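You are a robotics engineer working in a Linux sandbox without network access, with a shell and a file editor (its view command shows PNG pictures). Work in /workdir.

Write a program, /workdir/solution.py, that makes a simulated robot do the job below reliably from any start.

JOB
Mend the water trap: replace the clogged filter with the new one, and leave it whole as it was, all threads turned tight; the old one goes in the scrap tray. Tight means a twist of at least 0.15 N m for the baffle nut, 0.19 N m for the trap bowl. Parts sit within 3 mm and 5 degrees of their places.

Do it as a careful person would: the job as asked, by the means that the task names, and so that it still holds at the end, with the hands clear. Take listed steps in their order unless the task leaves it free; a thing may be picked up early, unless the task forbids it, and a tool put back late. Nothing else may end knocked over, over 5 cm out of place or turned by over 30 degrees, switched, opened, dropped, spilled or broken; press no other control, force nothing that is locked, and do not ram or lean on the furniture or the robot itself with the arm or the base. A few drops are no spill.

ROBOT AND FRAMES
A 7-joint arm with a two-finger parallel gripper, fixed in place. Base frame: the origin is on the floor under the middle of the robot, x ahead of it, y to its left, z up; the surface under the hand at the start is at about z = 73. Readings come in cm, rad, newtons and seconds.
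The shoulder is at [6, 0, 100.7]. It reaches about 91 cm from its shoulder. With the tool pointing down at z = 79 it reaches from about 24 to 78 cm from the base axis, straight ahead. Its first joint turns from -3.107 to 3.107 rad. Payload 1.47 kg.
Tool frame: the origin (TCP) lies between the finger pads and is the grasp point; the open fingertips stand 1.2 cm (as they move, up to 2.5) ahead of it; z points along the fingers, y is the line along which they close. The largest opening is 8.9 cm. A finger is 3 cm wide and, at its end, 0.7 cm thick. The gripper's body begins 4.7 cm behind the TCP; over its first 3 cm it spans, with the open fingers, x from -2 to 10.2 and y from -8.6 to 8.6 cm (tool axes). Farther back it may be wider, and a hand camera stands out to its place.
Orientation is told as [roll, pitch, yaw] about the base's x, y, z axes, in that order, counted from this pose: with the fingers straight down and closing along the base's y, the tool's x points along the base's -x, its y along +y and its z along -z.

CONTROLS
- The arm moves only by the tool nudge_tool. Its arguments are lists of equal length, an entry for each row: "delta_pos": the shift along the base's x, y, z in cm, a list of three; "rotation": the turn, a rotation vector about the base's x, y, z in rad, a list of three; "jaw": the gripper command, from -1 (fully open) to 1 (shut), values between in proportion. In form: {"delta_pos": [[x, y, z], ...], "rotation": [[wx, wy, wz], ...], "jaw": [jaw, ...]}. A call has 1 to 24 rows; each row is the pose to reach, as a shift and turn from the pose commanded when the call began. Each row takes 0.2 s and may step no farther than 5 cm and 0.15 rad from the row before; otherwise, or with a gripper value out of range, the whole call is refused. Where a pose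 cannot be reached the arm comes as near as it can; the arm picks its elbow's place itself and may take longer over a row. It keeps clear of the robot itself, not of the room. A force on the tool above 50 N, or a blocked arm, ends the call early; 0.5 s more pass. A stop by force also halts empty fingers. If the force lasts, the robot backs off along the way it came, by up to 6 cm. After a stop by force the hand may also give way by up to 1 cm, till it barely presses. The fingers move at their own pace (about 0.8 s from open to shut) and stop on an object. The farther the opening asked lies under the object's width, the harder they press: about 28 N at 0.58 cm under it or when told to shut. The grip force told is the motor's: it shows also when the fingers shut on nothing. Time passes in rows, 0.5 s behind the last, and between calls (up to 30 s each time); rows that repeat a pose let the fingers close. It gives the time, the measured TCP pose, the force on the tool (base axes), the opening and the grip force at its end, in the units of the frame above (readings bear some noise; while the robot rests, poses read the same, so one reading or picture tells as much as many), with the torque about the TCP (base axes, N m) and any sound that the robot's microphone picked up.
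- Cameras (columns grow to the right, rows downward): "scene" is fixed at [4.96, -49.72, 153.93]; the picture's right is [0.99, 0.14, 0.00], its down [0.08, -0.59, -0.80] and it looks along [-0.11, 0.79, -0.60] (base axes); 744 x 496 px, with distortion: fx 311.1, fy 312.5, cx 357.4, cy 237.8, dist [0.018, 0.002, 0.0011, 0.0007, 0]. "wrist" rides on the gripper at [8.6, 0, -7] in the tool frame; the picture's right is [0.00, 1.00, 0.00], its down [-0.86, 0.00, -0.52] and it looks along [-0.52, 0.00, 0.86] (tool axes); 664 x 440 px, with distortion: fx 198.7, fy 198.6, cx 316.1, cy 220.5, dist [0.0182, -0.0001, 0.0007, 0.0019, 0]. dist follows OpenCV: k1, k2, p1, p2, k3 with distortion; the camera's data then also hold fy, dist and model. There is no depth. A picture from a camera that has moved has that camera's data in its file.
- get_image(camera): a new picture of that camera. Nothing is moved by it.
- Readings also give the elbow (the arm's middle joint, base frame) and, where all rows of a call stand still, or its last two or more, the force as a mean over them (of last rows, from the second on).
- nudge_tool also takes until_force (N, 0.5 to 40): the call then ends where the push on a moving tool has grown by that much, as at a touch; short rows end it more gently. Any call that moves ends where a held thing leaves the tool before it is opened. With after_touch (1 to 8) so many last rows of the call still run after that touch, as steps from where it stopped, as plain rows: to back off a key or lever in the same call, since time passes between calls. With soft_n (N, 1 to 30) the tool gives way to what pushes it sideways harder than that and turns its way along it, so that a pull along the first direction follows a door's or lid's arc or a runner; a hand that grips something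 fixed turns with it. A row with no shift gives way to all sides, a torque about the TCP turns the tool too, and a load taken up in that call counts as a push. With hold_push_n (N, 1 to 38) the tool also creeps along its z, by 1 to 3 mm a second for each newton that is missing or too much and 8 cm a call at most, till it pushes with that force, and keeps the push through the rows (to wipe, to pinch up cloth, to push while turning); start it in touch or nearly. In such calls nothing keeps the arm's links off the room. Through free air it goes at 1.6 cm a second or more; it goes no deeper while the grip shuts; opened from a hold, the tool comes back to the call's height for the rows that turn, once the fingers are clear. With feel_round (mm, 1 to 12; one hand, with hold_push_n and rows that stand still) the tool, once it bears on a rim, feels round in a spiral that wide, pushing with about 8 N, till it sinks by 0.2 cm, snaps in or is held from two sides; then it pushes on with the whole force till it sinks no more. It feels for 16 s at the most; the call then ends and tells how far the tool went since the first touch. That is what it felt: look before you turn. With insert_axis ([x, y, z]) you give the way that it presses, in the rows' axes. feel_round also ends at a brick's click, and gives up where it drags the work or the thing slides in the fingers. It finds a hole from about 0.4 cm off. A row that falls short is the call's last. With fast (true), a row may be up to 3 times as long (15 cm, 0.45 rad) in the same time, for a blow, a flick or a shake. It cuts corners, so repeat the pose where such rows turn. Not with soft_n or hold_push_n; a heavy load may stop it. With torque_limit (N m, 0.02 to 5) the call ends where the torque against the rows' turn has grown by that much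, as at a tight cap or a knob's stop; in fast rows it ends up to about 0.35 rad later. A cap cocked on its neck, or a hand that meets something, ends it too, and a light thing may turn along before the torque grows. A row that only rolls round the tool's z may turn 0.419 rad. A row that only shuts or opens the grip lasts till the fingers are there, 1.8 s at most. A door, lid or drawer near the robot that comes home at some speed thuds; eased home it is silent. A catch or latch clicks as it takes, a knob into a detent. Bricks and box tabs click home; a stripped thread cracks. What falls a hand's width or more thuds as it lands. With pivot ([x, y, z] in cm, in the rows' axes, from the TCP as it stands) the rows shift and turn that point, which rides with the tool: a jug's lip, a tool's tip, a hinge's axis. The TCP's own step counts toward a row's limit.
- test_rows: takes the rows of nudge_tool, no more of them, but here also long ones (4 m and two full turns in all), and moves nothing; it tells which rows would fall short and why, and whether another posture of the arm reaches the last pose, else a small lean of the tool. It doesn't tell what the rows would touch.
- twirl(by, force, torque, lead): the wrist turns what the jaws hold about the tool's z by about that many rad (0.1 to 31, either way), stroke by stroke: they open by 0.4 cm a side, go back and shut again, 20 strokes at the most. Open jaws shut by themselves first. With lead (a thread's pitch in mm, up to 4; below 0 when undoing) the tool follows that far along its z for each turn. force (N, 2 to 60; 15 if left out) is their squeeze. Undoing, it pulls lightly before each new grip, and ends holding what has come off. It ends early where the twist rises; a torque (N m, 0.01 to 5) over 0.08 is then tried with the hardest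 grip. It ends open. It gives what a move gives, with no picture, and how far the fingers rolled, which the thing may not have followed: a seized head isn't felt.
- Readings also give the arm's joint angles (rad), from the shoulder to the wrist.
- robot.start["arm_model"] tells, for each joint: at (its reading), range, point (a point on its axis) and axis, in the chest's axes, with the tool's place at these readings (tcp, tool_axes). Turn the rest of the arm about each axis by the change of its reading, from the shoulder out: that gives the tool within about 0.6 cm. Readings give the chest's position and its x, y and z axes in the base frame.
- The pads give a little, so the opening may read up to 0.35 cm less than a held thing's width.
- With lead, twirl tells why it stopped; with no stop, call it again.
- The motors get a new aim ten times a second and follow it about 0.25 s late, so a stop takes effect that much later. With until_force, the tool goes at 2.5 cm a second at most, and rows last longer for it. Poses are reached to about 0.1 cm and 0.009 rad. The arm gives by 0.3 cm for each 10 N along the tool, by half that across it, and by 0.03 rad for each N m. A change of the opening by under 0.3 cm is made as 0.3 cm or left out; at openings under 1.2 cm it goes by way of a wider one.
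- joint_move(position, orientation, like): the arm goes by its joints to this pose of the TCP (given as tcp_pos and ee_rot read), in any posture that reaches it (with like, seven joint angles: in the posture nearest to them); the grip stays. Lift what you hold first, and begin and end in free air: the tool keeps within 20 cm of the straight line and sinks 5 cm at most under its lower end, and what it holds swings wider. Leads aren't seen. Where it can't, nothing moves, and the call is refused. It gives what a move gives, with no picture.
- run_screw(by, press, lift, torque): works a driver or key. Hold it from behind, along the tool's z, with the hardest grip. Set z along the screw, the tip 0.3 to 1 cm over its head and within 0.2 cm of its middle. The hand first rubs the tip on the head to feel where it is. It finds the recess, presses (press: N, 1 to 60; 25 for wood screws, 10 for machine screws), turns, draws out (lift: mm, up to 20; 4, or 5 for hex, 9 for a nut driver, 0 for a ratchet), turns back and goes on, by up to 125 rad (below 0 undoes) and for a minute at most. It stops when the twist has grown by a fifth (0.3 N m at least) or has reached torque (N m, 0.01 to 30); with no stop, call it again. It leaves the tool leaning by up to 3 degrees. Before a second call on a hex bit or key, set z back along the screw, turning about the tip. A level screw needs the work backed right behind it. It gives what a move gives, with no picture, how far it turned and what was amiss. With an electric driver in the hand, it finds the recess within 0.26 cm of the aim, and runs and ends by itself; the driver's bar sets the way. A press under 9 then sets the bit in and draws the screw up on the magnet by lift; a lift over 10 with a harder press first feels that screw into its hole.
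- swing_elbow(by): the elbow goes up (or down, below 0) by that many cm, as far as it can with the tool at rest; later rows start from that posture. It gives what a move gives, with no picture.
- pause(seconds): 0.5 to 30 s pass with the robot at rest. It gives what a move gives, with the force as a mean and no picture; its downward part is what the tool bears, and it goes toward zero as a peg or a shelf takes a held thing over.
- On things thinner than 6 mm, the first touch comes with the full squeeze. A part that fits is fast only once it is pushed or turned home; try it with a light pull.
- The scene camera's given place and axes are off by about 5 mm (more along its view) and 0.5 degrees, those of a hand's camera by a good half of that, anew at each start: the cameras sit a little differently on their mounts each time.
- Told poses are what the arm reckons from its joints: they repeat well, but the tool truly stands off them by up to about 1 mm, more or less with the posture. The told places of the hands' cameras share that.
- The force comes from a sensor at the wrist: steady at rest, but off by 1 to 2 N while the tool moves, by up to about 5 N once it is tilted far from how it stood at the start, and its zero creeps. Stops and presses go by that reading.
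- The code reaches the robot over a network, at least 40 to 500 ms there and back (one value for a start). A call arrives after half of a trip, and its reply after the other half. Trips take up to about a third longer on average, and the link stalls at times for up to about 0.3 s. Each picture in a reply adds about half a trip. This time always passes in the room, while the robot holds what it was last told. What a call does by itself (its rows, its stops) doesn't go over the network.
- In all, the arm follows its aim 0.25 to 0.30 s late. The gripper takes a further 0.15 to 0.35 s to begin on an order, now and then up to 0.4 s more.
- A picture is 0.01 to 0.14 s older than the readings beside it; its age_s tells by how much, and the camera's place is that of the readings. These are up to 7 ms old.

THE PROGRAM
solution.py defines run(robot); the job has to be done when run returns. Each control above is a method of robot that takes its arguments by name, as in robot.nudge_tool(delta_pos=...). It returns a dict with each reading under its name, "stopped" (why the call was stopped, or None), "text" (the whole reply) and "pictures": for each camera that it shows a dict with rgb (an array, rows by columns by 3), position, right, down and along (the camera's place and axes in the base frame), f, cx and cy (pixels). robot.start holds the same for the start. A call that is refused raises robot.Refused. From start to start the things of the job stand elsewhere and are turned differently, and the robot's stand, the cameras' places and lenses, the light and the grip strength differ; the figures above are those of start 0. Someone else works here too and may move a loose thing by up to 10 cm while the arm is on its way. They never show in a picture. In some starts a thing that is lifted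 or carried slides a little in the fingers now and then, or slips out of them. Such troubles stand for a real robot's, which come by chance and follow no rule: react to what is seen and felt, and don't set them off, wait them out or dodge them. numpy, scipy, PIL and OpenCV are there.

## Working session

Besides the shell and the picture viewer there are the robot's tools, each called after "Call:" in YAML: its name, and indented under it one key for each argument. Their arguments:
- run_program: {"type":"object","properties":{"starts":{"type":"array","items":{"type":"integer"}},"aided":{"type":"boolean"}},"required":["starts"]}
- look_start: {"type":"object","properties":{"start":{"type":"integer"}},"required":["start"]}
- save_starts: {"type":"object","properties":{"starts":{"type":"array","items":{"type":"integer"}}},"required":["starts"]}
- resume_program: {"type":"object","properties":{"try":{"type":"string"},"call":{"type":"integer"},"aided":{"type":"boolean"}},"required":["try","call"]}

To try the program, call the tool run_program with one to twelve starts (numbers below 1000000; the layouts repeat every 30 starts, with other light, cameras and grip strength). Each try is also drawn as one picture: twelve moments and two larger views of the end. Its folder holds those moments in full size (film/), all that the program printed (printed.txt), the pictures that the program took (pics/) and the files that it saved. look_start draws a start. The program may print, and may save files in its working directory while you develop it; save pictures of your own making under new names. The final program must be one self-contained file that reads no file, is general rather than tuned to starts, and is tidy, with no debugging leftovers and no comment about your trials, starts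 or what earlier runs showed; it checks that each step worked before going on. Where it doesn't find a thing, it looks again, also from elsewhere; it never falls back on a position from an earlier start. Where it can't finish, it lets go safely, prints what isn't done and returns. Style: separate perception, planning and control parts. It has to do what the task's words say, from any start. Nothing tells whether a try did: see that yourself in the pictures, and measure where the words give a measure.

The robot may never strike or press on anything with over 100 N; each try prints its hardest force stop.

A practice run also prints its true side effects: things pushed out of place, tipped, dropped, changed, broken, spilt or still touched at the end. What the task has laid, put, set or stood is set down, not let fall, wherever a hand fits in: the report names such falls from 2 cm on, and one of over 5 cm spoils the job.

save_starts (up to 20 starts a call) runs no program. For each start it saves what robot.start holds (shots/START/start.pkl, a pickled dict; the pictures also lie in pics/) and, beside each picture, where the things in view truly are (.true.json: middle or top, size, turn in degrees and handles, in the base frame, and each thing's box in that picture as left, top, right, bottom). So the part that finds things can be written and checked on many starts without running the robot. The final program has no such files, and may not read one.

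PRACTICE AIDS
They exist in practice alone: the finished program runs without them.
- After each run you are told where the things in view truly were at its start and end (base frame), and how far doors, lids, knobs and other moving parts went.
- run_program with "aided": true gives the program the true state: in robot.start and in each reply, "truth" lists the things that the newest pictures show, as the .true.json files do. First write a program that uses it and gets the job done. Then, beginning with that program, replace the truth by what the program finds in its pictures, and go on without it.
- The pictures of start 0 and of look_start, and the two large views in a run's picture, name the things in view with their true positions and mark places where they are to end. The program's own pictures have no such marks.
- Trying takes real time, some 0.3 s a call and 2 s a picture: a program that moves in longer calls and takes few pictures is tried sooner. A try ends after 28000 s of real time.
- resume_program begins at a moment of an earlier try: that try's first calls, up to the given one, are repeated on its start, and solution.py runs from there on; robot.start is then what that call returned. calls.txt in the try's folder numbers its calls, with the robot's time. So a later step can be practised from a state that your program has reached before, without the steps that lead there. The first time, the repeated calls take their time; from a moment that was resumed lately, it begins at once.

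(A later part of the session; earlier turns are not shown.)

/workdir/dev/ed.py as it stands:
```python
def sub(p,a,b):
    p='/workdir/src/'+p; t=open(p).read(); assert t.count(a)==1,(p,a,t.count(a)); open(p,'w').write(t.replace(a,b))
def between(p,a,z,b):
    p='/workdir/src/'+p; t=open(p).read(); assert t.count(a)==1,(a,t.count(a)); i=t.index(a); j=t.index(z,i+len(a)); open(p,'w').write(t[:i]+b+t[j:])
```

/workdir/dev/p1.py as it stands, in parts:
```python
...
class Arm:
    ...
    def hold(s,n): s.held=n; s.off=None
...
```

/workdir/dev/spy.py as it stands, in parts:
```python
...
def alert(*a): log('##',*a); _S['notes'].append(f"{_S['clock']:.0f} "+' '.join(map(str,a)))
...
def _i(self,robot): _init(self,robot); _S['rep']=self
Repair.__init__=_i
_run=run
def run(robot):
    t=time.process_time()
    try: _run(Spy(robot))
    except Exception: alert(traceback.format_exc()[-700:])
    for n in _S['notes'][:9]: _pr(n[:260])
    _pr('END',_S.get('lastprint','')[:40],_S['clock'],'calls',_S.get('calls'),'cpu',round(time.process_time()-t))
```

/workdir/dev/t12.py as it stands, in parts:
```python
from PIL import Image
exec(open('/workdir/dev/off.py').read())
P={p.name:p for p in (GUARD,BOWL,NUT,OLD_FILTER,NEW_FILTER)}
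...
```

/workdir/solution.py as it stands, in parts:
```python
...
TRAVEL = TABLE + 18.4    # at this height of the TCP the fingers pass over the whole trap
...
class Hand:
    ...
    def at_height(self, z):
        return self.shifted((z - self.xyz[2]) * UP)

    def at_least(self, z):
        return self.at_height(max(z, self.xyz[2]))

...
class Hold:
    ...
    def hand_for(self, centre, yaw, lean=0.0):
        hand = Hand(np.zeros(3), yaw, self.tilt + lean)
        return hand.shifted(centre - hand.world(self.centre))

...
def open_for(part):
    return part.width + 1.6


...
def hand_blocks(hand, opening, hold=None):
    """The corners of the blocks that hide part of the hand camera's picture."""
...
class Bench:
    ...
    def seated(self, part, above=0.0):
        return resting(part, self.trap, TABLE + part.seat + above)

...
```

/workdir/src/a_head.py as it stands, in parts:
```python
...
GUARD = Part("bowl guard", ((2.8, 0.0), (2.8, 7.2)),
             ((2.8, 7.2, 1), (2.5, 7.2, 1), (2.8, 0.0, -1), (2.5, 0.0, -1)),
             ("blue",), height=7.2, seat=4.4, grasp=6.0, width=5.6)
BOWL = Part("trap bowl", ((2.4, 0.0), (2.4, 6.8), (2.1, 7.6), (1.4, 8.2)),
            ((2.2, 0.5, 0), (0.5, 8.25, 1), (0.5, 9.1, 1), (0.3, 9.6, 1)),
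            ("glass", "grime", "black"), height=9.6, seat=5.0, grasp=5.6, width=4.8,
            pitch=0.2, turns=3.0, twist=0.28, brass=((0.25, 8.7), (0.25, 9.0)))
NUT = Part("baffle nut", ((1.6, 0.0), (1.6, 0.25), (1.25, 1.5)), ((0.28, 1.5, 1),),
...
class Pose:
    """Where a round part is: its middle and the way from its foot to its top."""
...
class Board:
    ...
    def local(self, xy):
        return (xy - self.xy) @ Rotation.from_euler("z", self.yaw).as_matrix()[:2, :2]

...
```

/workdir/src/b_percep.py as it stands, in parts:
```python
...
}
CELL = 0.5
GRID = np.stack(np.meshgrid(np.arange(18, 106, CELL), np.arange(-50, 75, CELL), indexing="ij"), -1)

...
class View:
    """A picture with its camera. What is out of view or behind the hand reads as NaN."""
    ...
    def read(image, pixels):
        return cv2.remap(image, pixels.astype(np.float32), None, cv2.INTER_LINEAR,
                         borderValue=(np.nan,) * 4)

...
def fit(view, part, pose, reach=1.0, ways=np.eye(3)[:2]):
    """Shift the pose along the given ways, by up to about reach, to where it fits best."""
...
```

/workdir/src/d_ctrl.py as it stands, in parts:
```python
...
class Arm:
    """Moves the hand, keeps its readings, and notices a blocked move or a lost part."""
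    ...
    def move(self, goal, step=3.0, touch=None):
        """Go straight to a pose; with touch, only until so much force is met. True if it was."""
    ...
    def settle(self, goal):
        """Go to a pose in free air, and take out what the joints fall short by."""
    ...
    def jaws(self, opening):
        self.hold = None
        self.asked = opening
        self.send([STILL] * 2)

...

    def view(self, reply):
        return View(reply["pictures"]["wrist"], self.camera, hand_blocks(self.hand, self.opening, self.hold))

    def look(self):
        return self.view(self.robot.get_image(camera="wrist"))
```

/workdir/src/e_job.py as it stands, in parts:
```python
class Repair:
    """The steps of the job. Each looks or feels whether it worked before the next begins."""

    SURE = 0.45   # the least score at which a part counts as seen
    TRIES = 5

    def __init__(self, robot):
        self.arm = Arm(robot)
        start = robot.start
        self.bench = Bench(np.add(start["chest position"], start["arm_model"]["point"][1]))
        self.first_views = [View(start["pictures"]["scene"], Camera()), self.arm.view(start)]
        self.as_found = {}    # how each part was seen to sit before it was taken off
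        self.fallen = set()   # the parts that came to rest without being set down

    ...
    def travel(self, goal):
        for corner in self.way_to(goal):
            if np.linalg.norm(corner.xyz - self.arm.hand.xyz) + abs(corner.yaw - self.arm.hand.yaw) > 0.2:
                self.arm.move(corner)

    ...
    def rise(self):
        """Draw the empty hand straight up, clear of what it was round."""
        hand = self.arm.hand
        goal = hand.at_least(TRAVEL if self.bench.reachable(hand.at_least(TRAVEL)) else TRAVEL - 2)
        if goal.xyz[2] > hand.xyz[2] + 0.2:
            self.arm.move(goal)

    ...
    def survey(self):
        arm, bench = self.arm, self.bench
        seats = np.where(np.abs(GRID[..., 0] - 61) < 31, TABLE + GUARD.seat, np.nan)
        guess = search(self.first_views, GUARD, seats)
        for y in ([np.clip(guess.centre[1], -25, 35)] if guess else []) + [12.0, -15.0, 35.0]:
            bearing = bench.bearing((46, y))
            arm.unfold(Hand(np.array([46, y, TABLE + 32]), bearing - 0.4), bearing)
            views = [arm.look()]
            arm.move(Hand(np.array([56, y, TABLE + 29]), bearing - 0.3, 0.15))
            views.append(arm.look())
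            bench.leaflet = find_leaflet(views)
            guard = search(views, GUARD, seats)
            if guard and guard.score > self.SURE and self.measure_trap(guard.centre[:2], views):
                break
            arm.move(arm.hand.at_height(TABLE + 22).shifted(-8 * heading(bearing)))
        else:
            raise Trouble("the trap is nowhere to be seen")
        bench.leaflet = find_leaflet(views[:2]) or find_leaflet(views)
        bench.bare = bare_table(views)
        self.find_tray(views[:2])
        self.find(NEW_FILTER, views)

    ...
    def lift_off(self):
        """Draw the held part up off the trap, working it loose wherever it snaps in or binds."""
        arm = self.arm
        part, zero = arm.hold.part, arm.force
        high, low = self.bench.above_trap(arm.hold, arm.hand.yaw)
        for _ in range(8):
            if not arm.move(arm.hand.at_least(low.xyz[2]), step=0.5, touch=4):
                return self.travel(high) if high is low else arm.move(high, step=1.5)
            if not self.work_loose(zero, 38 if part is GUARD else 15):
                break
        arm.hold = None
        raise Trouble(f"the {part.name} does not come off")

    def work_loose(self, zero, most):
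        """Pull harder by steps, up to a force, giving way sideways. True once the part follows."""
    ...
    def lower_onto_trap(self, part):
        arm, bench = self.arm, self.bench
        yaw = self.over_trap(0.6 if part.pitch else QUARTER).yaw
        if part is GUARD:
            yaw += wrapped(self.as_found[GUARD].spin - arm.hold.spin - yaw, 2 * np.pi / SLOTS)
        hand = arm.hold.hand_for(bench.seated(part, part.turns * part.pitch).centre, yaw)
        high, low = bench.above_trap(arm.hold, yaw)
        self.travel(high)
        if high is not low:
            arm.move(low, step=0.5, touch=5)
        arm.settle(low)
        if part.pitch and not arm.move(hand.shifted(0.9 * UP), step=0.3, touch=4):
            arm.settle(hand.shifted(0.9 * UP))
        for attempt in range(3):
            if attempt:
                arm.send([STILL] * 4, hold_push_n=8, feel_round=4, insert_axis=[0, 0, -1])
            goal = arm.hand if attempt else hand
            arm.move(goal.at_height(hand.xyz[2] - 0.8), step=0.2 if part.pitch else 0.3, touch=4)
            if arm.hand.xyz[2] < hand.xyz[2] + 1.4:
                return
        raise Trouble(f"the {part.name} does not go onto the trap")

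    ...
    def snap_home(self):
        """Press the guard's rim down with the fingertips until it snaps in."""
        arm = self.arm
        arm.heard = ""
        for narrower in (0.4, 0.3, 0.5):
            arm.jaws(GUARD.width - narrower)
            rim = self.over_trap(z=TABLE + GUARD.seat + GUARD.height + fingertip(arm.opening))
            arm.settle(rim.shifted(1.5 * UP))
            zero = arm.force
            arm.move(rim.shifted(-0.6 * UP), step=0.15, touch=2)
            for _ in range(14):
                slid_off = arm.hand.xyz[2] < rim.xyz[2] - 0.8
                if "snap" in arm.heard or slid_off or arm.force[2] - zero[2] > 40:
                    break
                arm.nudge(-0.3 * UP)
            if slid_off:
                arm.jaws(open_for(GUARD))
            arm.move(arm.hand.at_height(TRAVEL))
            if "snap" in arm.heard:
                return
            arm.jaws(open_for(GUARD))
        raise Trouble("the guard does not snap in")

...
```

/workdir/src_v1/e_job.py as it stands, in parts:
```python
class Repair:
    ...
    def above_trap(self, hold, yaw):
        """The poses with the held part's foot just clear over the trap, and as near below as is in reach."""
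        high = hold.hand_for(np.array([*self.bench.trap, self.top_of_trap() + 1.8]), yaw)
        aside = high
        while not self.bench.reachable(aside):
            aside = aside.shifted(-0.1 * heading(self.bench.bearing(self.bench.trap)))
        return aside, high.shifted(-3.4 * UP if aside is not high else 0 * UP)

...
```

```bash
cd /workdir; grep -A70 "tighten.trapbowl" runs/022_start113/log.txt | head -42 | cut -c1-200; grep -B6 "tighten.trapbowl" runs/022_start113/log.txt | cut -c1-200; grep -A6 "unscrew.trapbowl" runs/022_start113/log.txt | cut -c1-200
```

```text
 766.5 >>> tighten.trapbowl call 415
 768.2      416 nudge 5  [68.91, 19.95, 83.62] [-0.003, -2.389] F [0.11, -0.2, 0.22] M 0.25 o 4.81 q7 -0.396  
 769.3      417 pause 0 {'seconds': 0.5} [68.91, 19.95, 83.62] [-0.003, -2.389] F [0.16, 0.06, 0.22] M 0.24 o 4.81 q7 -0.396  
 770.4      418 pause 0 {'seconds': 0.5} [68.91, 19.95, 83.62] [-0.003, -2.389] F [0.15, 0.17, 0.23] M 0.25 o 4.81 q7 -0.396  
 771.5      419 pause 0 {'seconds': 0.5} [68.91, 19.95, 83.62] [-0.003, -2.389] F [0.15, 0.21, 0.25] M 0.24 o 4.81 q7 -0.396  
 773.1      420 nudge 5  [68.91, 19.95, 83.62] [-0.003, -2.429] F [0.02, 0.43, 0.17] M 0.28 o 4.81 q7 -0.358  
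 774.3      421 pause 0 {'seconds': 0.5} [68.91, 19.95, 83.62] [-0.003, -2.429] F [0.0, 0.36, 0.17] M 0.28 o 4.81 q7 -0.358  
 775.4      422 pause 0 {'seconds': 0.5} [68.91, 19.95, 83.62] [-0.003, -2.429] F [-0.01, 0.33, 0.17] M 0.27 o 4.81 q7 -0.358  
 776.5      423 pause 0 {'seconds': 0.5} [68.91, 19.95, 83.62] [-0.003, -2.429] F [0.0, 0.33, 0.15] M 0.26 o 4.81 q7 -0.358  
 778.2      424 nudge 5  [68.91, 19.95, 83.62] [-0.004, -2.465] F [0.0, 0.15, 0.27] M 0.28 o 4.81 q7 -0.326  
 779.3      425 pause 0 {'seconds': 0.5} [68.91, 19.95, 83.62] [-0.003, -2.466] F [0.0, 0.11, 0.27] M 0.28 o 4.81 q7 -0.326  
 780.4      426 pause 0 {'seconds': 0.5} [68.91, 19.95, 83.62] [-0.003, -2.466] F [0.01, 0.11, 0.29] M 0.28 o 4.81 q7 -0.325  
 781.5      427 pause 0 {'seconds': 0.5} [68.91, 19.95, 83.62] [-0.003, -2.466] F [0.02, 0.14, 0.3] M 0.29 o 4.81 q7 -0.325  
 783.2      428 nudge 5  [68.91, 19.96, 83.62] [-0.004, -2.503] F [-0.04, 0.09, 0.22] M 0.34 o 4.81 q7 -0.29  
 784.3      429 pause 0 {'seconds': 0.5} [68.91, 19.96, 83.62] [-0.004, -2.503] F [-0.11, 0.19, 0.24] M 0.32 o 4.81 q7 -0.29  
 785.4      430 pause 0 {'seconds': 0.5} [68.91, 19.96, 83.62] [-0.004, -2.503] F [-0.12, 0.23, 0.23] M 0.3 o 4.81 q7 -0.29  
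 786.5      431 pause 0 {'seconds': 0.5} [68.91, 19.96, 83.62] [-0.004, -2.504] F [-0.13, 0.25, 0.24] M 0.31 o 4.81 q7 -0.29  
 788.2      432 nudge 5  [68.9, 19.96, 83.61] [-0.003, -2.545] F [0.23, -0.08, 0.25] M 0.34 o 4.81 q7 -0.251  
 789.3      433 pause 0 {'seconds': 0.5} [68.9, 19.96, 83.61] [-0.003, -2.545] F [0.18, -0.03, 0.25] M 0.35 o 4.81 q7 -0.251  
 790.6      434 pause 0 {'seconds': 0.5} [68.9, 19.96, 83.61] [-0.003, -2.545] F [0.18, 0.01, 0.26] M 0.36 o 4.81 q7 -0.251  
 791.7      435 pause 0 {'seconds': 0.5} [68.9, 19.96, 83.61] [-0.003, -2.546] F [0.17, 0.02, 0.26] M 0.35 o 4.81 q7 -0.251  
 791.7    = tighten True
 793.2      436 nudge 2  [68.91, 19.96, 83.62] [-0.003, -2.555] F [0.11, 0.08, 0.2] M 0.01 o 6.4 q7 -0.243  
 794.6      437 nudge 4  [68.95, 19.97, 91.46] [-0.002, -2.553] F [0.2, 0.2, 0.3] M 0.02 o 6.4 q7 -0.248  
 794.6 >> sight_on_trap.trapbowl call 437
 797.7      438 nudge 12  [69.08, 19.93, 91.29] [-0.003, -1.267] F [0.3, 0.2, 0.2] M 0.02 o 6.4 q7 -1.459  
 797.7    = sight_on_trap Pose(centre=array([69.1 , 19.98, 82.85]), axis=array([0., 0., 1.]), score=0.5127280007214441, spin=0.0)
 797.7 done: fit the trap bowl
 797.7 > refit.bowlguard call 439
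 797.7 >> get.bowlguard call 439
 797.7 >>> make_room.bowlguard call 439
 797.7 >>> pick_up.bowlguard call 439
 799.5      440 nudge 2  [69.07, 19.95, 91.29] [-0.003, -1.267] F [0.39, 0.32, 0.09] M 0.02 o 7.2 q7 -1.457  
 801.9      442 nudge 7  [67.68, 4.53, 86.37] [-0.002, -1.497] F [0.3, 0.4, 0.2] M 0.02 o 7.2 q7 -1.473  
 801.9 >>>> sight.bowlguard call 442
 801.9    = sight True [67.66  4.5  76.6 ] [0. 0. 1.] 1.0 err [ 0.06 -0.    0.  ]
 803.6      444 nudge 3  [67.66, 4.52, 83.38] [0.007, -1.496] F [0.1, 0.2, 0.0] M 0.02 o 7.2 q7 -1.473  
 803.6 >>>> sight.bowlguard call 444
 803.6    = sight True [67.66  4.51 76.6 ] [0. 0. 1.] 1.01 err [0.06 0.01 0.  ]
 806.6      446 nudge 9 {'until_force': 6} [67.64, 4.45, 78.96] [-0.003, -1.495] F [0.4, 0.4, 0.1] M 0.02 o 7.2 q7 -1.452  
 807.7      447 nudge 2  [67.67, 4.54, 79.0] [-0.003, -1.495] F [0.4, 0.5, 0.0] M 0.02 o 7.2 q7 -1.452  
 809.9      448 nudge 2  [67.74, 4.53, 79.01] [-0.003, -1.501] F [0.19, 0.29, 0.17] M 0.02 o 5.44 q7 -1.45  
 755.5      410 nudge 19 {'torque_limit': 0.16} [68.89, 19.96, 83.67] [0.003, -2.653] F [-4.4, -2.0, 2.0] M 0.06 o 4.64 q7 -0.157  
 757.3      411 nudge 2  [68.88, 19.96, 83.67] [0.004, -2.656] F [0.27, 0.18, 0.25] M 0.01 o 6.36 q7 -0.154  
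 759.2      412 nudge 6  [69.06, 19.93, 83.65] [0.002, -0.282] F [0.1, 0.2, -0.3] M 0.0 o 6.36 q7 -2.349  
 760.3      413 nudge 2  [69.09, 19.96, 83.65] [0.001, -0.298] F [0.2, 0.3, 0.2] M 0.01 o 6.36 q7 -2.335  
 762.3      414 nudge 2  [69.07, 19.98, 83.68] [0.001, -0.298] F [-0.93, -0.9, 0.46] M 0.03 o 4.81 q7 -2.334  
 766.5      415 nudge 19 {'torque_limit': 0.16} [68.91, 19.95, 83.62] [-0.003, -2.361] F [-0.8, -0.4, 0.3] M -0.2 o 4.81 q7 -0.422 in row 18: the torque grew by the amount asked; the  
 766.5 >>> tighten.trapbowl call 415
  76.8 >>> unscrew.trapbowl call 43
  79.9      44 nudge 12  [68.9, 20.02, 83.73] [0.004, -0.293] F [-3.61, 0.56, -2.56] M -0.05 o 4.81 q7 -2.585  
  81.2      45 nudge 3  [68.9, 20.02, 83.73] [0.004, -0.293] F [-5.74, -0.1, 1.44] M -0.05 o 4.81 q7 -2.585  
  83.0      46 nudge 2  [68.9, 20.03, 83.73] [0.002, -0.293] F [-0.38, 0.18, -0.24] M -0.01 o 6.4 q7 -2.585  
  84.9      47 nudge 6  [69.13, 20.02, 83.65] [0.002, -2.655] F [-0.1, 0.2, -0.4] M -0.02 o 6.4 q7 -0.393  
  85.9      48 nudge 2  [69.1, 19.93, 83.64] [0.002, -2.651] F [-0.1, 0.2, -0.3] M -0.01 o 6.4 q7 -0.398  
  88.2      49 nudge 2  [69.04, 20.03, 83.68] [-0.002, -2.648] F [-1.47, 0.93, 0.15] M -0.04 o 4.68 q7 -0.398  
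```

```bash
cd /workdir; python3 - <<'E'
import sys; sys.path.insert(0,'/workdir/dev')
from ed import *
sub('src/a_head.py','twist=0.28','twist=0.33')
sub('src/d_ctrl.py','''    def view(self, reply):
        return View(reply["pictures"]["wrist"], self.camera, hand_blocks(self.hand, self.opening, self.hold))

    def look(self):
        return self.view(self.robot.get_image(camera="wrist"))
''','''    def view(self, reply, hold=None):
        return View(reply["pictures"]["wrist"], self.camera, hand_blocks(self.hand, self.opening, hold))

    def look(self):
        return self.view(self.robot.get_image(camera="wrist"), self.hold)

    def has_slid(self):
        """Look whether a tall part has slid down in the fingers; if so, allow for it from now on."""
        part, pose = self.hold.part, self.hold.pose(self.hand)
        if part not in (GUARD, BOWL):
            return False
        view = self.view(self.robot.get_image(camera="wrist"))
        seen = fit(view, part, Pose(pose.centre - 1.5 * pose.axis, pose.axis), 2.0, pose.axis[None])
        slid = seen.score > SURE and seen.centre[2] < pose.centre[2] - 0.7
        if slid:
            self.hold = replace(self.hold, centre=self.hand.local(seen.centre))
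        return slid
''')
sub('src/e_job.py','''    SURE = 0.45   # the least score at which a part counts as seen
    TRIES = 5
''','''    TRIES = 5
''')
s=open('src/e_job.py').read().replace('self.SURE','SURE'); open('src/e_job.py','w').write(s)
sub('src/b_percep.py','CELL = 0.5\n','SURE = 0.45   # the least score at which a part counts as seen\nCELL = 0.5\n')
sub('src/e_job.py','''        high, low = self.bench.above_trap(arm.hold, arm.hand.yaw)
        for _ in range(8):
            if not arm.move(arm.hand.at_least(low.xyz[2]), step=0.5, touch=4):
                return self.travel(high) if high is low else arm.move(high, step=1.5)
            if not self.work_loose(zero, 38 if part is GUARD else 15):
                break
''','''        for _ in range(8):
            high, low = self.bench.above_trap(arm.hold, arm.hand.yaw)
            if arm.move(arm.hand.at_least(low.xyz[2]), step=0.5, touch=4):
                if not self.work_loose(zero, 38 if part is GUARD else 15):
                    break
            elif not arm.has_slid():
                return self.travel(high) if high is low else arm.move(high, step=1.5)
''')
sub('src/e_job.py','''        hand = arm.hold.hand_for(bench.seated(part, part.turns * part.pitch).centre, yaw)
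        high, low = bench.above_trap(arm.hold, yaw)
        self.travel(high)
        if high is not low:
            arm.move(low, step=0.5, touch=5)
        arm.settle(low)
''','''        high, low = bench.above_trap(arm.hold, yaw)
        self.travel(high)
        if high is not low:
            arm.move(low, step=0.5, touch=5)
        arm.settle(low)
        arm.has_slid()
        hand = arm.hold.hand_for(bench.seated(part, part.turns * part.pitch).centre, yaw)
''')
sub('src/e_job.py','''            if slid_off:
                arm.jaws(open_for(GUARD))
            arm.move(arm.hand.at_height(TRAVEL))
            if "snap" in arm.heard:
                return
            arm.jaws(open_for(GUARD))
''','''            if not slid_off:
                arm.move(arm.hand.at_height(TRAVEL))
            arm.jaws(open_for(GUARD))
            self.rise()
            if "snap" in arm.heard:
                return
''')
sub('dev/spy.py',"Repair.__init__=_i\n","""Repair.__init__=_i
_hs=Arm.has_slid
def _h(self):
    c=self.hold.centre; r=_hs(self)
    if r: alert('has_slid',self.hold.part.name,self.hold.centre-c)
    return r
Arm.has_slid=_h
""")
E
python3 dev/build.py dev/spy.py dev/drop.py; tail -3 solution.py
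```

```text
    return _send(self,rows,**limits)
Arm.send=_dsend
NDROP=2; DROPPED=(BOWL,NUT,OLD_FILTER)Traceback (most recent call last):
  File "<stdin>", line 3, in <module>
  File "/workdir/dev/ed.py", line 2, in sub
    p='/workdir/src/'+p; t=open(p).read(); assert t.count(a)==1,(p,a,t.count(a)); open(p,'w').write(t.replace(a,b))
                           ~~~~^^^
FileNotFoundError: [Errno 2] No such file or directory: '/workdir/src/src/a_head.py'
```

```bash
cd /workdir; python3 - <<'E'
import sys; sys.path.insert(0,'/workdir/dev')
from ed import *
sub('a_head.py','twist=0.28','twist=0.33')
sub('d_ctrl.py','''    def view(self, reply):
        return View(reply["pictures"]["wrist"], self.camera, hand_blocks(self.hand, self.opening, self.hold))

    def look(self):
        return self.view(self.robot.get_image(camera="wrist"))
''','''    def view(self, reply, hold=None):
        return View(reply["pictures"]["wrist"], self.camera, hand_blocks(self.hand, self.opening, hold))

    def look(self):
        return self.view(self.robot.get_image(camera="wrist"), self.hold)

    def has_slid(self):
        """Look whether a tall part has slid down in the fingers; if so, allow for it from now on."""
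        part, pose = self.hold.part, self.hold.pose(self.hand)
        if part not in (GUARD, BOWL):
            return False
        view = self.view(self.robot.get_image(camera="wrist"))
        seen = fit(view, part, Pose(pose.centre - 1.5 * pose.axis, pose.axis), 2.0, pose.axis[None])
        slid = seen.score > 0.8 * SURE and seen.centre[2] < pose.centre[2] - 0.9
        if slid:
            self.hold = replace(self.hold, centre=self.hand.local(seen.centre))
        return slid
''')
sub('e_job.py','''    SURE = 0.45   # the least score at which a part counts as seen
    TRIES = 5
''','''    TRIES = 5
''')
s=open('src/e_job.py').read().replace('self.SURE','SURE'); open('src/e_job.py','w').write(s)
sub('b_percep.py','CELL = 0.5\n','SURE = 0.45   # the least score at which a part counts as seen\nCELL = 0.5\n')
sub('e_job.py','''        high, low = self.bench.above_trap(arm.hold, arm.hand.yaw)
        for _ in range(8):
            if not arm.move(arm.hand.at_least(low.xyz[2]), step=0.5, touch=4):
                return self.travel(high) if high is low else arm.move(high, step=1.5)
            if not self.work_loose(zero, 38 if part is GUARD else 15):
                break
''','''        for _ in range(8):
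            high, low = self.bench.above_trap(arm.hold, arm.hand.yaw)
            if arm.move(arm.hand.at_least(low.xyz[2]), step=0.5, touch=4):
                if not self.work_loose(zero, 38 if part is GUARD else 15):
                    break
            elif not arm.has_slid():
                return self.travel(high) if high is low else arm.move(high, step=1.5)
''')
sub('e_job.py','''        hand = arm.hold.hand_for(bench.seated(part, part.turns * part.pitch).centre, yaw)
        high, low = bench.above_trap(arm.hold, yaw)
        self.travel(high)
        if high is not low:
            arm.move(low, step=0.5, touch=5)
        arm.settle(low)
''','''        high, low = bench.above_trap(arm.hold, yaw)
        self.travel(high)
        if high is not low:
            arm.move(low, step=0.5, touch=5)
        arm.settle(low)
        arm.has_slid()
        hand = arm.hold.hand_for(bench.seated(part, part.turns * part.pitch).centre, yaw)
''')
sub('e_job.py','''            if slid_off:
                arm.jaws(open_for(GUARD))
            arm.move(arm.hand.at_height(TRAVEL))
            if "snap" in arm.heard:
                return
            arm.jaws(open_for(GUARD))
''','''            if not slid_off:
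                arm.move(arm.hand.at_height(TRAVEL))
            arm.jaws(open_for(GUARD))
            self.rise()
            if "snap" in arm.heard:
                return
''')
sub('../dev/spy.py',"Repair.__init__=_i\n","""Repair.__init__=_i
_hs=Arm.has_slid
def _h(self):
    c=self.hold.centre; r=_hs(self)
    if r: alert('has_slid',self.hold.part.name,self.hold.centre-c)
    return r
Arm.has_slid=_h
""")
E
python3 dev/build.py dev/spy.py dev/drop.py; tail -3 solution.py; python3 -c "import solution"
```

```text
    return _send(self,rows,**limits)
Arm.send=_dsend
NDROP=2; DROPPED=(BOWL,NUT,OLD_FILTER)
```

Call:
run_program:
  starts: [61,62,64,65,68,70,71,74,97,48,84,90]
  aided: true

```text
start 61: the program ran to its end; ended at 1128 s after 630 calls; force stops 0; side effects: none; picture: runs/026_start61/film.png
truly, at the start (base frame, cm): new filter middle [59.6, 20.5, 74.7], turned -55.0 degrees; baffle nut middle [69.0, 25.0, 83.3], turned -90.0 degrees; trap bowl middle [69.0, 25.0, 82.8], turned -90.0 degrees; bowl guard middle [69.0, 25.0, 81.0], turned -90.0 degrees; scrap tray top [51.2, 25.0, 73.4], turned -90.0 degrees
truly, at the end (base frame, cm): new filter middle [69.0, 25.0, 80.9], turned -74.0 degrees; baffle nut middle [69.0, 25.0, 83.3], turned 3.0 degrees; trap bowl middle [69.0, 25.0, 82.8], turned -89.0 degrees; bowl guard middle [69.0, 25.0, 81.0], turned -89.0 degrees; clogged filter middle [51.1, 24.9, 75.1], turned 96.0 degrees; scrap tray top [51.2, 25.0, 73.4], turned -90.0 degrees; scrap tray middle [51.2, 25.0, 74.1], turned -90.0 degrees
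392 slide clogged filter [  2.47  -2.81 -11.53] tilt 90 tcp [54.99, 25.44, 87.99]
392 DROP clogged filter at [54.99, 25.44, 87.99] None
395 trouble: the clogged filter slipped out of the fingers
573 slide baffle nut [-16.06   9.95 -11.87] tilt 0 tcp [68.99, 24.97, 87.76]
573 DROP baffle nut at [68.99, 24.97, 87.76] None
576 trouble: the baffle nut slipped out of the fingers
1057 MOVED bowl guard [67.0, 8.0, 76.6] -> [71.9, 14.5, 76.6] tilt 0 tcp [67.05, 7.98, 83.34] ['approach']
1057 MOVED bowl guard [71.9, 14.5, 76.6] -> [72.7, 15.6, 76.6] tilt 0 tcp [67.05, 7.98, 83.34] ['sight.bowlguard']
END done: check the scrap tray 1127.8 calls 630 cpu 35

start 62: the program ran to its end; ended at 1034 s after 566 calls; force stops 0; side effects: none; picture: runs/026_start62/film.png
truly, at the start (base frame, cm): new filter middle [53.8, 28.9, 74.7], turned -94.0 degrees; baffle nut middle [64.0, 25.0, 83.3], turned -90.0 degrees; trap bowl middle [64.0, 25.0, 82.8], turned -90.0 degrees; bowl guard middle [64.0, 25.0, 81.0], turned -90.0 degrees; clogged filter middle [64.0, 25.0, 80.9], turned -90.0 degrees; scrap tray top [46.2, 25.0, 73.4], turned -90.0 degrees
truly, at the end (base frame, cm): new filter middle [64.1, 25.1, 80.9], turned -134.0 degrees; baffle nut middle [64.0, 25.0, 83.3], turned -58.0 degrees; trap bowl middle [64.0, 25.0, 82.8], turned 152.0 degrees; bowl guard middle [64.0, 25.0, 81.0], turned -89.0 degrees; clogged filter middle [46.5, 25.1, 75.1], turned -45.0 degrees; scrap tray top [46.2, 25.0, 73.4], turned -90.0 degrees; scrap tray middle [46.2, 25.0, 74.1], turned -90.0 degrees
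181 slide trap bowl [ -0.22   4.29 -13.19] tilt 90 tcp [41.44, 10.51, 89.31]
181 DROP trap bowl at [41.44, 10.51, 89.31] None
184 trouble: the trap bowl slipped out of the fingers
378 DROP baffle nut at [50.56, 43.0, 85.9] None
380 trouble: the baffle nut slipped out of the fingers
552 MOVED new filter [53.8, 28.9, 74.7] -> [64.1, 25.1, 80.9] tilt 0 tcp [79.98, 42.04, 75.91] ['pick_up.bafflenut']
552 MOVED baffle nut [64.2, 25.1, 85.7] -> [81.2, 42.2, 73.8] tilt 180 tcp [79.98, 42.04, 75.91] ['pick_up.bafflenut']
552 MOVED trap bowl [45.6, 11.8, 75.4] -> [48.5, 0.7, 77.8] tilt 0 tcp [79.98, 42.04, 75.91] ['pick_up.bafflenut']
552 MOVED clogged filter [64.0, 25.0, 80.9] -> [46.5, 25.1, 75.1] tilt 0 tcp [79.98, 42.04, 75.91] ['pick_up.bafflenut']
END done: check the scrap tray 1033.7 calls 566 cpu 37

start 64: the program ran to its end; ended at 1058 s after 617 calls; force stops 1, the hardest at 50 N; side effects: none; picture: runs/026_start64/film.png
truly, at the start (base frame, cm): new filter middle [54.5, 24.2, 74.7], turned 123.0 degrees; baffle nut middle [64.0, 25.0, 83.3], turned -90.0 degrees; trap bowl middle [64.0, 25.0, 82.8], turned -90.0 degrees; bowl guard middle [64.0, 25.0, 81.0], turned -90.0 degrees; clogged filter middle [64.0, 25.0, 80.9], turned -90.0 degrees; scrap tray top [45.1, 21.9, 73.4], turned 93.0 degrees; scrap tray middle [45.1, 21.9, 74.1], turned 93.0 degrees
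truly, at the end (base frame, cm): new filter middle [64.0, 25.1, 80.9], turned 120.0 degrees; baffle nut middle [64.0, 25.0, 83.3], turned 141.0 degrees; trap bowl middle [64.0, 25.0, 82.8], turned -88.0 degrees; bowl guard middle [64.0, 25.0, 81.0], turned -88.0 degrees; clogged filter middle [45.2, 21.9, 75.1], turned -81.0 degrees; scrap tray top [45.1, 21.9, 73.4], turned 93.0 degrees; scrap tray middle [45.1, 21.9, 74.1], turned 93.0 degrees
347 slide baffle nut [ -7.5   10.3  -10.27] tilt 180 tcp [46.06, 7.0, 86.03]
347 DROP baffle nut at [46.06, 7.0, 86.03] None
349 trouble: the baffle nut slipped out of the fingers
387 slide clogged filter [  8.18   1.14 -10.91] tilt 0 tcp [48.93, 22.46, 87.9]
387 DROP clogged filter at [48.93, 22.46, 87.9] None
389 trouble: the clogged filter slipped out of the fingers
518 MOVED bowl guard [60.5, 10.8, 76.6] -> [66.2, 12.9, 76.6] tilt 0 tcp [54.59, 16.93, 81.7] ['approach']
539 MOVED baffle nut [46.0, 6.9, 74.7] -> [45.7, 6.7, 74.3] tilt 103 tcp [47.51, 4.99, 75.71] ['put_down']
572 MOVED baffle nut [46.0, 7.0, 74.1] -> [45.9, 7.0, 73.7] tilt 0 tcp [46.3, 5.34, 76.0] ['put_down']
END done: check the scrap tray 1057.6 calls 617 cpu 43

start 65: the program ran to its end; ended at 1124 s after 605 calls; force stops 0; side effects: none; picture: runs/026_start65/film.png
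truly, at the start (base frame, cm): new filter middle [59.7, 24.2, 74.7], turned -56.0 degrees; baffle nut middle [69.0, 25.0, 83.3], turned -90.0 degrees; trap bowl middle [69.0, 25.0, 82.8], turned -90.0 degrees; bowl guard middle [69.0, 25.0, 81.0], turned -90.0 degrees; clogged filter middle [69.0, 25.0, 80.9], turned -90.0 degrees; scrap tray top [51.2, 25.0, 73.4], turned -90.0 degrees; scrap tray middle [51.2, 25.0, 74.1], turned -90.0 degrees
truly, at the end (base frame, cm): new filter middle [69.0, 25.0, 80.9], turned -93.0 degrees; baffle nut middle [69.0, 25.0, 83.3], turned 6.0 degrees; trap bowl middle [69.0, 25.0, 82.8], turned 61.0 degrees; bowl guard middle [69.0, 25.0, 81.0], turned -151.0 degrees; clogged filter middle [51.6, 25.0, 75.1], turned 96.0 degrees; scrap tray top [51.2, 25.0, 73.4], turned -90.0 degrees; scrap tray middle [51.2, 25.0, 74.1], turned -90.0 degrees
191 slide trap bowl [ -1.7   11.65 -13.99] tilt 90 tcp [51.52, 10.47, 90.17]
191 DROP trap bowl at [51.52, 10.47, 90.17] None
194 trouble: the trap bowl slipped out of the fingers
427 slide clogged filter [  5.17   8.32 -11.49] tilt 90 tcp [55.44, 25.36, 87.96]
427 DROP clogged filter at [55.44, 25.36, 87.96] None
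430 trouble: the clogged filter slipped out of the fingers
563 slide new filter [-0.02  0.01 -0.31] tilt 0 tcp [69.13, 25.04, 88.77]
849 MOVED trap bowl [37.5, 19.9, 75.3] -> [37.9, 20.2, 75.4] tilt 90 tcp [37.82, 19.47, 76.75] ['put_down']
END done: check the scrap tray 1123.4 calls 605 cpu 38

start 68: the program ran to its end; ended at 571 s after 313 calls; force stops 0; side effects: trap clogged was dropped, not set down; picture: runs/026_start68/film.png
truly, at the start (base frame, cm): new filter middle [55.8, 25.8, 74.7], turned 96.0 degrees; baffle nut middle [64.0, 25.0, 83.3], turned -90.0 degrees; trap bowl middle [64.0, 25.0, 82.8], turned -90.0 degrees; bowl guard middle [64.0, 25.0, 81.0], turned -90.0 degrees; clogged filter middle [64.0, 25.0, 80.9], turned -90.0 degrees; scrap tray top [46.6, 21.4, 73.4], turned -167.0 degrees; scrap tray middle [46.6, 21.4, 74.1], turned -167.0 degrees
truly, at the end (base frame, cm): new filter middle [54.4, 26.4, 74.7], turned 97.0 degrees; baffle nut middle [44.5, 7.0, 73.7], turned -57.0 degrees; trap bowl middle [53.0, 40.1, 77.8], turned -127.0 degrees; bowl guard middle [58.5, 11.1, 76.6], turned -100.0 degrees; clogged filter middle [56.9, 26.3, 74.2], turned -7.0 degrees; scrap tray top [46.6, 21.4, 73.4], turned -167.0 degrees; scrap tray middle [46.6, 21.4, 74.1], turned -167.0 degrees
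333 slide baffle nut [-0.07 -0.01  0.25] tilt 0 tcp [44.48, 7.01, 85.91]
361 MOVED new filter [55.8, 25.8, 74.7] -> [54.4, 26.4, 74.7] tilt 0 tcp [50.47, 21.87, 87.98] ['scrap.cloggedfilter']
361 slide clogged filter [  6.84   3.85 -11.5 ] tilt 90 tcp [50.47, 21.87, 87.98]
361 DROP clogged filter at [50.47, 21.87, 87.98] None
363 trouble: the clogged filter slipped out of the fingers
418 trouble: the clogged filter is nowhere to be seen
466 trouble: the clogged filter is nowhere to be seen
521 trouble: the clogged filter is nowhere to be seen
566 trouble: the clogged filter is nowhere to be seen
END stopped: giving up on the clogged filter 570.8 calls 313 cpu 37

start 70: the program ran to its end; ended at 1048 s after 540 calls; force stops 0; side effects: none; picture: runs/026_start70/film.png
truly, at the start (base frame, cm): new filter middle [54.3, 29.2, 74.7], turned 18.0 degrees; baffle nut middle [64.0, 30.0, 83.3], turned -90.0 degrees; trap bowl middle [64.0, 30.0, 82.8], turned -90.0 degrees; bowl guard middle [64.0, 30.0, 81.0], turned -90.0 degrees; clogged filter middle [64.0, 30.0, 80.9], turned -90.0 degrees; scrap tray top [44.8, 28.4, 73.4], turned -51.0 degrees; scrap tray middle [44.8, 28.4, 74.1], turned -51.0 degrees
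truly, at the end (base frame, cm): new filter middle [64.1, 30.1, 80.9], turned -40.0 degrees; baffle nut middle [64.0, 30.0, 83.3], turned -173.0 degrees; trap bowl middle [64.0, 30.0, 82.8], turned -70.0 degrees; bowl guard middle [64.0, 30.0, 81.0], turned -88.0 degrees; clogged filter middle [45.1, 28.7, 75.1], turned -140.0 degrees; scrap tray top [44.8, 28.4, 73.4], turned -51.0 degrees; scrap tray middle [44.8, 28.4, 74.1], turned -51.0 degrees
192 slide trap bowl [  4.29  -0.09 -12.03] tilt 0 tcp [49.96, 43.06, 90.54]
192 DROP trap bowl at [49.96, 43.06, 90.54] None
196 trouble: the trap bowl slipped out of the fingers
396 slide baffle nut [-0.16  0.16 -0.05] tilt 0 tcp [45.03, 12.98, 86.43]
482 MOVED bowl guard [59.6, 15.5, 76.6] -> [54.5, 17.1, 76.6] tilt 0 tcp [45.08, 12.84, 81.2] ['approach']
497 slide baffle nut [-15.59 -22.17 -11.15] tilt 103 tcp [63.99, 29.94, 87.73]
497 DROP baffle nut at [63.99, 29.94, 87.73] None
500 trouble: the baffle nut slipped out of the fingers
561 MOVED baffle nut [45.1, 13.1, 74.1] -> [45.1, 13.2, 73.7] tilt 0 tcp [45.55, 11.39, 75.79] ['put_down']
END done: check the scrap tray 1047.7 calls 540 cpu 33

start 71: the program ran to its end; ended at 775 s after 520 calls; force stops 0; side effects: none; picture: runs/026_start71/film.png
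truly, at the start (base frame, cm): new filter middle [55.0, 21.6, 74.7], turned -73.0 degrees; baffle nut middle [64.0, 20.0, 83.3], turned -90.0 degrees; trap bowl middle [64.0, 20.0, 82.8], turned -90.0 degrees; bowl guard middle [64.0, 20.0, 81.0], turned -90.0 degrees; clogged filter middle [64.0, 20.0, 80.9], turned -90.0 degrees; scrap tray top [46.2, 20.0, 73.4], turned -90.0 degrees
truly, at the end (base frame, cm): new filter middle [64.0, 20.1, 80.9], turned -112.0 degrees; baffle nut middle [57.7, 15.0, 74.3], turned -67.0 degrees; trap bowl middle [56.1, 35.9, 77.8], turned -125.0 degrees; bowl guard middle [57.5, 7.0, 76.6], turned -104.0 degrees; clogged filter middle [46.5, 20.0, 75.1], turned -124.0 degrees; scrap tray top [46.1, 19.9, 73.4], turned -90.0 degrees; scrap tray middle [46.1, 19.9, 74.1], turned -90.0 degrees; water trap leaflet middle [81.6, -10.9, 86.3], turned -96.0 degrees
374 slide clogged filter [  1.22  -4.26 -11.5 ] tilt 90 tcp [50.47, 20.21, 88.01]
374 DROP clogged filter at [50.47, 20.21, 88.01] None
376 trouble: the clogged filter slipped out of the fingers
416 trouble: the fingers met something on the way down
426 ['sight_on_trap.cloggedfilter'] None ['out of reach, approached as far as the arm can: row 18 (row 18: joint 7 at its end (1 is at the shoulder); short by 0.4 cm and 0.087 rad)']
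427 ['sight_on_trap.cloggedfilter'] None ['out of reach, approached as far as the arm can: row 1 (row 1: joint 6, 7 at its end (1 is at the shoulder); short by 0.6 cm and 0.105 rad)']
428 ['sight_on_trap.cloggedfilter'] None ['out of reach, approached as far as the arm can: row 1 (row 1: joint 6, 7 at its end (1 is at the shoulder); short by 0.6 cm and 0.105 rad)']
429 ['recover.cloggedfilter'] None ['out of reach, approached as far as the arm can: row 1 (row 1: joint 6, 7 at its end (1 is at the shoulder); short by 0.4 cm and 0.105 rad)']
430 ['recover.cloggedfilter'] None ['out of reach, approached as far as the arm can: row 1 (row 1: joint 6, 7 at its end (1 is at the shoulder); short by 0.4 cm and 0.105 rad)']
END stopped: giving up on the baffle nut. No 775.4 calls 520 cpu 45

start 74: the program ran to its end; ended at 931 s after 542 calls; force stops 0; side effects: trap clogged was dropped, not set down; picture: runs/026_start74/film.png
truly, at the start (base frame, cm): new filter middle [80.9, 4.3, 74.7], turned 69.0 degrees; baffle nut middle [69.0, 5.0, 83.3], turned -90.0 degrees; trap bowl middle [69.0, 5.0, 82.8], turned -90.0 degrees; bowl guard middle [69.0, 5.0, 81.0], turned -90.0 degrees; scrap tray top [53.7, 4.9, 73.4], turned -131.0 degrees
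truly, at the end (base frame, cm): new filter middle [68.9, 5.0, 80.9], turned 26.0 degrees; baffle nut middle [69.0, 5.0, 83.3], turned -11.0 degrees; trap bowl middle [61.9, 5.3, 75.6], turned 2.0 degrees; bowl guard middle [65.0, -9.0, 76.6], turned -105.0 degrees; clogged filter middle [50.1, 4.5, 75.5], turned -112.0 degrees; scrap tray top [53.3, 4.8, 73.4], turned -132.0 degrees; scrap tray middle [53.3, 4.8, 74.1], turned -132.0 degrees
169 slide trap bowl [ 11.78  -2.99 -14.16] tilt 86 tcp [61.47, 17.5, 90.64]
169 DROP trap bowl at [61.47, 17.5, 90.64] None
172 trouble: the trap bowl slipped out of the fingers
378 slide clogged filter [ -7.74  -1.58 -10.29] tilt 134 tcp [57.88, 3.86, 88.01]
378 DROP clogged filter at [57.88, 3.86, 88.01] None
381 trouble: the clogged filter slipped out of the fingers
524 trouble: the fingers met something on the way down
854 trouble: there is no room to take the trap bowl
873 trouble: there is no room to take the trap bowl
END stopped: giving up on the trap bowl. Not 931.2 calls 542 cpu 56

start 97: the program ran to its end; ended at 668 s after 365 calls; force stops 0; side effects: none; picture: runs/026_start97/film.png
truly, at the start (base frame, cm): new filter middle [82.2, 17.2, 74.7], turned -49.0 degrees; baffle nut middle [69.0, 20.0, 83.3], turned -90.0 degrees; trap bowl middle [69.0, 20.0, 82.8], turned -90.0 degrees; bowl guard middle [69.0, 20.0, 81.0], turned -90.0 degrees; clogged filter middle [69.0, 20.0, 80.9], turned -90.0 degrees; scrap tray top [52.7, 23.1, 73.4], turned -43.0 degrees
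truly, at the end (base frame, cm): new filter middle [69.0, 20.1, 80.9], turned 63.0 degrees; baffle nut middle [58.6, 27.0, 74.3], turned 159.0 degrees; trap bowl middle [45.0, 10.5, 77.8], turned -147.0 degrees; bowl guard middle [59.5, 9.1, 76.6], turned -95.0 degrees; clogged filter middle [52.3, 22.8, 75.1], turned -131.0 degrees; scrap tray top [52.4, 22.9, 73.4], turned -42.0 degrees; scrap tray middle [52.4, 22.9, 74.1], turned -42.0 degrees
528 slide baffle nut [-12.02   3.55 -11.4 ] tilt 103 tcp [69.02, 20.07, 87.9]
528 DROP baffle nut at [69.02, 20.07, 87.9] None
531 trouble: the baffle nut slipped out of the fingers
570 trouble: the fingers met something on the way down
601 trouble: the fingers met something on the way down
631 trouble: the fingers met something on the way down
662 trouble: the fingers met something on the way down
662 stopped: giving up on the baffle nut. Not done: fit the baffle nut; fit the trap bowl; fit the bowl guard; check the scrap tray
END stopped: giving up on the baffle nut. No 667.6 calls 365 cpu 34

start 48: the program ran to its end; ended at 1279 s after 698 calls; force stops 0; side effects: none; picture: runs/026_start48/film.png
truly, at the start (base frame, cm): new filter middle [59.3, 30.6, 74.7], turned -4.0 degrees; baffle nut middle [69.0, 30.0, 83.3], turned -90.0 degrees; trap bowl middle [69.0, 30.0, 82.8], turned -90.0 degrees; bowl guard middle [69.0, 30.0, 81.0], turned -90.0 degrees; scrap tray top [51.2, 30.0, 73.4], turned -90.0 degrees
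truly, at the end (base frame, cm): new filter middle [69.0, 29.9, 80.9], turned -37.0 degrees; baffle nut middle [69.0, 30.0, 83.3], turned 96.0 degrees; trap bowl middle [69.0, 30.0, 82.8], turned -83.0 degrees; bowl guard middle [69.0, 30.0, 81.0], turned -87.0 degrees; clogged filter middle [50.9, 30.0, 75.1], turned -178.0 degrees; scrap tray top [51.0, 30.0, 73.4], turned -90.0 degrees; scrap tray middle [51.0, 30.0, 74.1], turned -90.0 degrees
373 slide baffle nut [ 4.32  1.24 -9.46] tilt 103 tcp [49.07, 44.49, 86.0]
373 DROP baffle nut at [49.07, 44.49, 86.0] None
376 trouble: the baffle nut slipped out of the fingers
416 slide clogged filter [ -6.18   0.56 -10.76] tilt 180 tcp [55.42, 30.69, 88.03]
416 DROP clogged filter at [55.42, 30.69, 88.03] None
418 trouble: the clogged filter slipped out of the fingers
506 MOVED new filter [59.3, 30.6, 74.7] -> [69.0, 29.9, 80.9] tilt 0 tcp [53.07, 40.28, 83.13] ['sight.bafflenut']
512 trouble: the fingers met something on the way down
544 trouble: the fingers met something on the way down
END done: check the scrap tray 1278.5 calls 698 cpu 34

start 84: the program ran to its end; ended at 1009 s after 594 calls; force stops 0; side effects: none; picture: runs/026_start84/film.png
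truly, at the start (base frame, cm): new filter middle [58.6, 25.4, 74.7], turned -84.0 degrees; baffle nut middle [69.0, 30.0, 83.3], turned -90.0 degrees; trap bowl middle [69.0, 30.0, 82.8], turned -90.0 degrees; bowl guard middle [69.0, 30.0, 81.0], turned -90.0 degrees; scrap tray top [49.6, 28.5, 73.4], turned -161.0 degrees; scrap tray middle [49.6, 28.5, 74.1], turned -161.0 degrees
truly, at the end (base frame, cm): new filter middle [69.0, 30.1, 80.9], turned -102.0 degrees; baffle nut middle [69.0, 30.0, 83.3], turned 25.0 degrees; trap bowl middle [69.0, 30.0, 82.8], turned 37.0 degrees; bowl guard middle [69.0, 30.0, 81.0], turned -89.0 degrees; clogged filter middle [49.6, 28.6, 75.1], turned -79.0 degrees; scrap tray top [49.6, 28.5, 73.4], turned -161.0 degrees; scrap tray middle [49.6, 28.5, 74.1], turned -161.0 degrees
423 ['lower_onto_trap.newfilter'] stopped in row 4: it sank and bears again, or is held from two sides; the commanded pose is now the measured one ['the tool went since the first touch: [-0.05, 0.03, -2.88]']
442 slide baffle nut [ -7.27   0.24 -11.35] tilt 103 tcp [69.01, 29.95, 87.85]
442 DROP baffle nut at [69.01, 29.95, 87.85] None
445 trouble: the baffle nut slipped out of the fingers
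499 MOVED baffle nut [37.0, 20.6, 74.1] -> [37.0, 20.8, 73.7] tilt 0 tcp [37.23, 18.79, 75.87] ['put_down']
706 slide trap bowl [-10.29 -12.95 -15.14] tilt 94 tcp [68.98, 30.07, 91.47]
706 DROP trap bowl at [68.98, 30.07, 91.47] None
708 slide trap bowl [ 1.78  2.09 -0.19] tilt 90 tcp [69.01, 29.97, 91.46]
709 trouble: the trap bowl slipped out of the fingers
END done: check the scrap tray 1009.3 calls 594 cpu 37

start 90: the program ran to its end; ended at 1174 s after 636 calls; force stops 0; side effects: none; picture: runs/026_start90/film.png
truly, at the start (base frame, cm): new filter middle [59.4, 29.6, 74.7], turned 138.0 degrees; baffle nut middle [69.0, 25.0, 83.3], turned -90.0 degrees; trap bowl middle [69.0, 25.0, 82.8], turned -90.0 degrees; bowl guard middle [69.0, 25.0, 81.0], turned -90.0 degrees; scrap tray top [55.9, 20.7, 73.4], turned 99.0 degrees
truly, at the end (base frame, cm): new filter middle [69.0, 25.0, 80.9], turned 135.0 degrees; baffle nut middle [69.0, 25.0, 83.3], turned 2.0 degrees; trap bowl middle [69.0, 25.0, 82.8], turned -81.0 degrees; bowl guard middle [69.0, 25.0, 81.0], turned -149.0 degrees; clogged filter middle [55.6, 20.5, 75.1], turned 72.0 degrees; scrap tray top [55.4, 20.6, 73.4], turned 97.0 degrees; scrap tray middle [55.4, 20.6, 74.1], turned 97.0 degrees
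410 slide clogged filter [  4.37  -6.48 -11.67] tilt 90 tcp [59.48, 20.43, 88.04]
410 MOVED scrap tray [55.9, 20.7, 74.1] -> [55.4, 20.6, 74.1] tilt 0 tcp [59.48, 20.43, 88.04] ['scrap.cloggedfilter']
410 DROP clogged filter at [59.48, 20.43, 88.04] None
413 trouble: the clogged filter slipped out of the fingers
828 slide trap bowl [ -4.02 -12.05 -15.42] tilt 90 tcp [68.86, 25.05, 91.56]
828 DROP trap bowl at [68.86, 25.05, 91.56] None
831 trouble: the trap bowl slipped out of the fingers
END done: check the scrap tray 1174.0 calls 636 cpu 36
```

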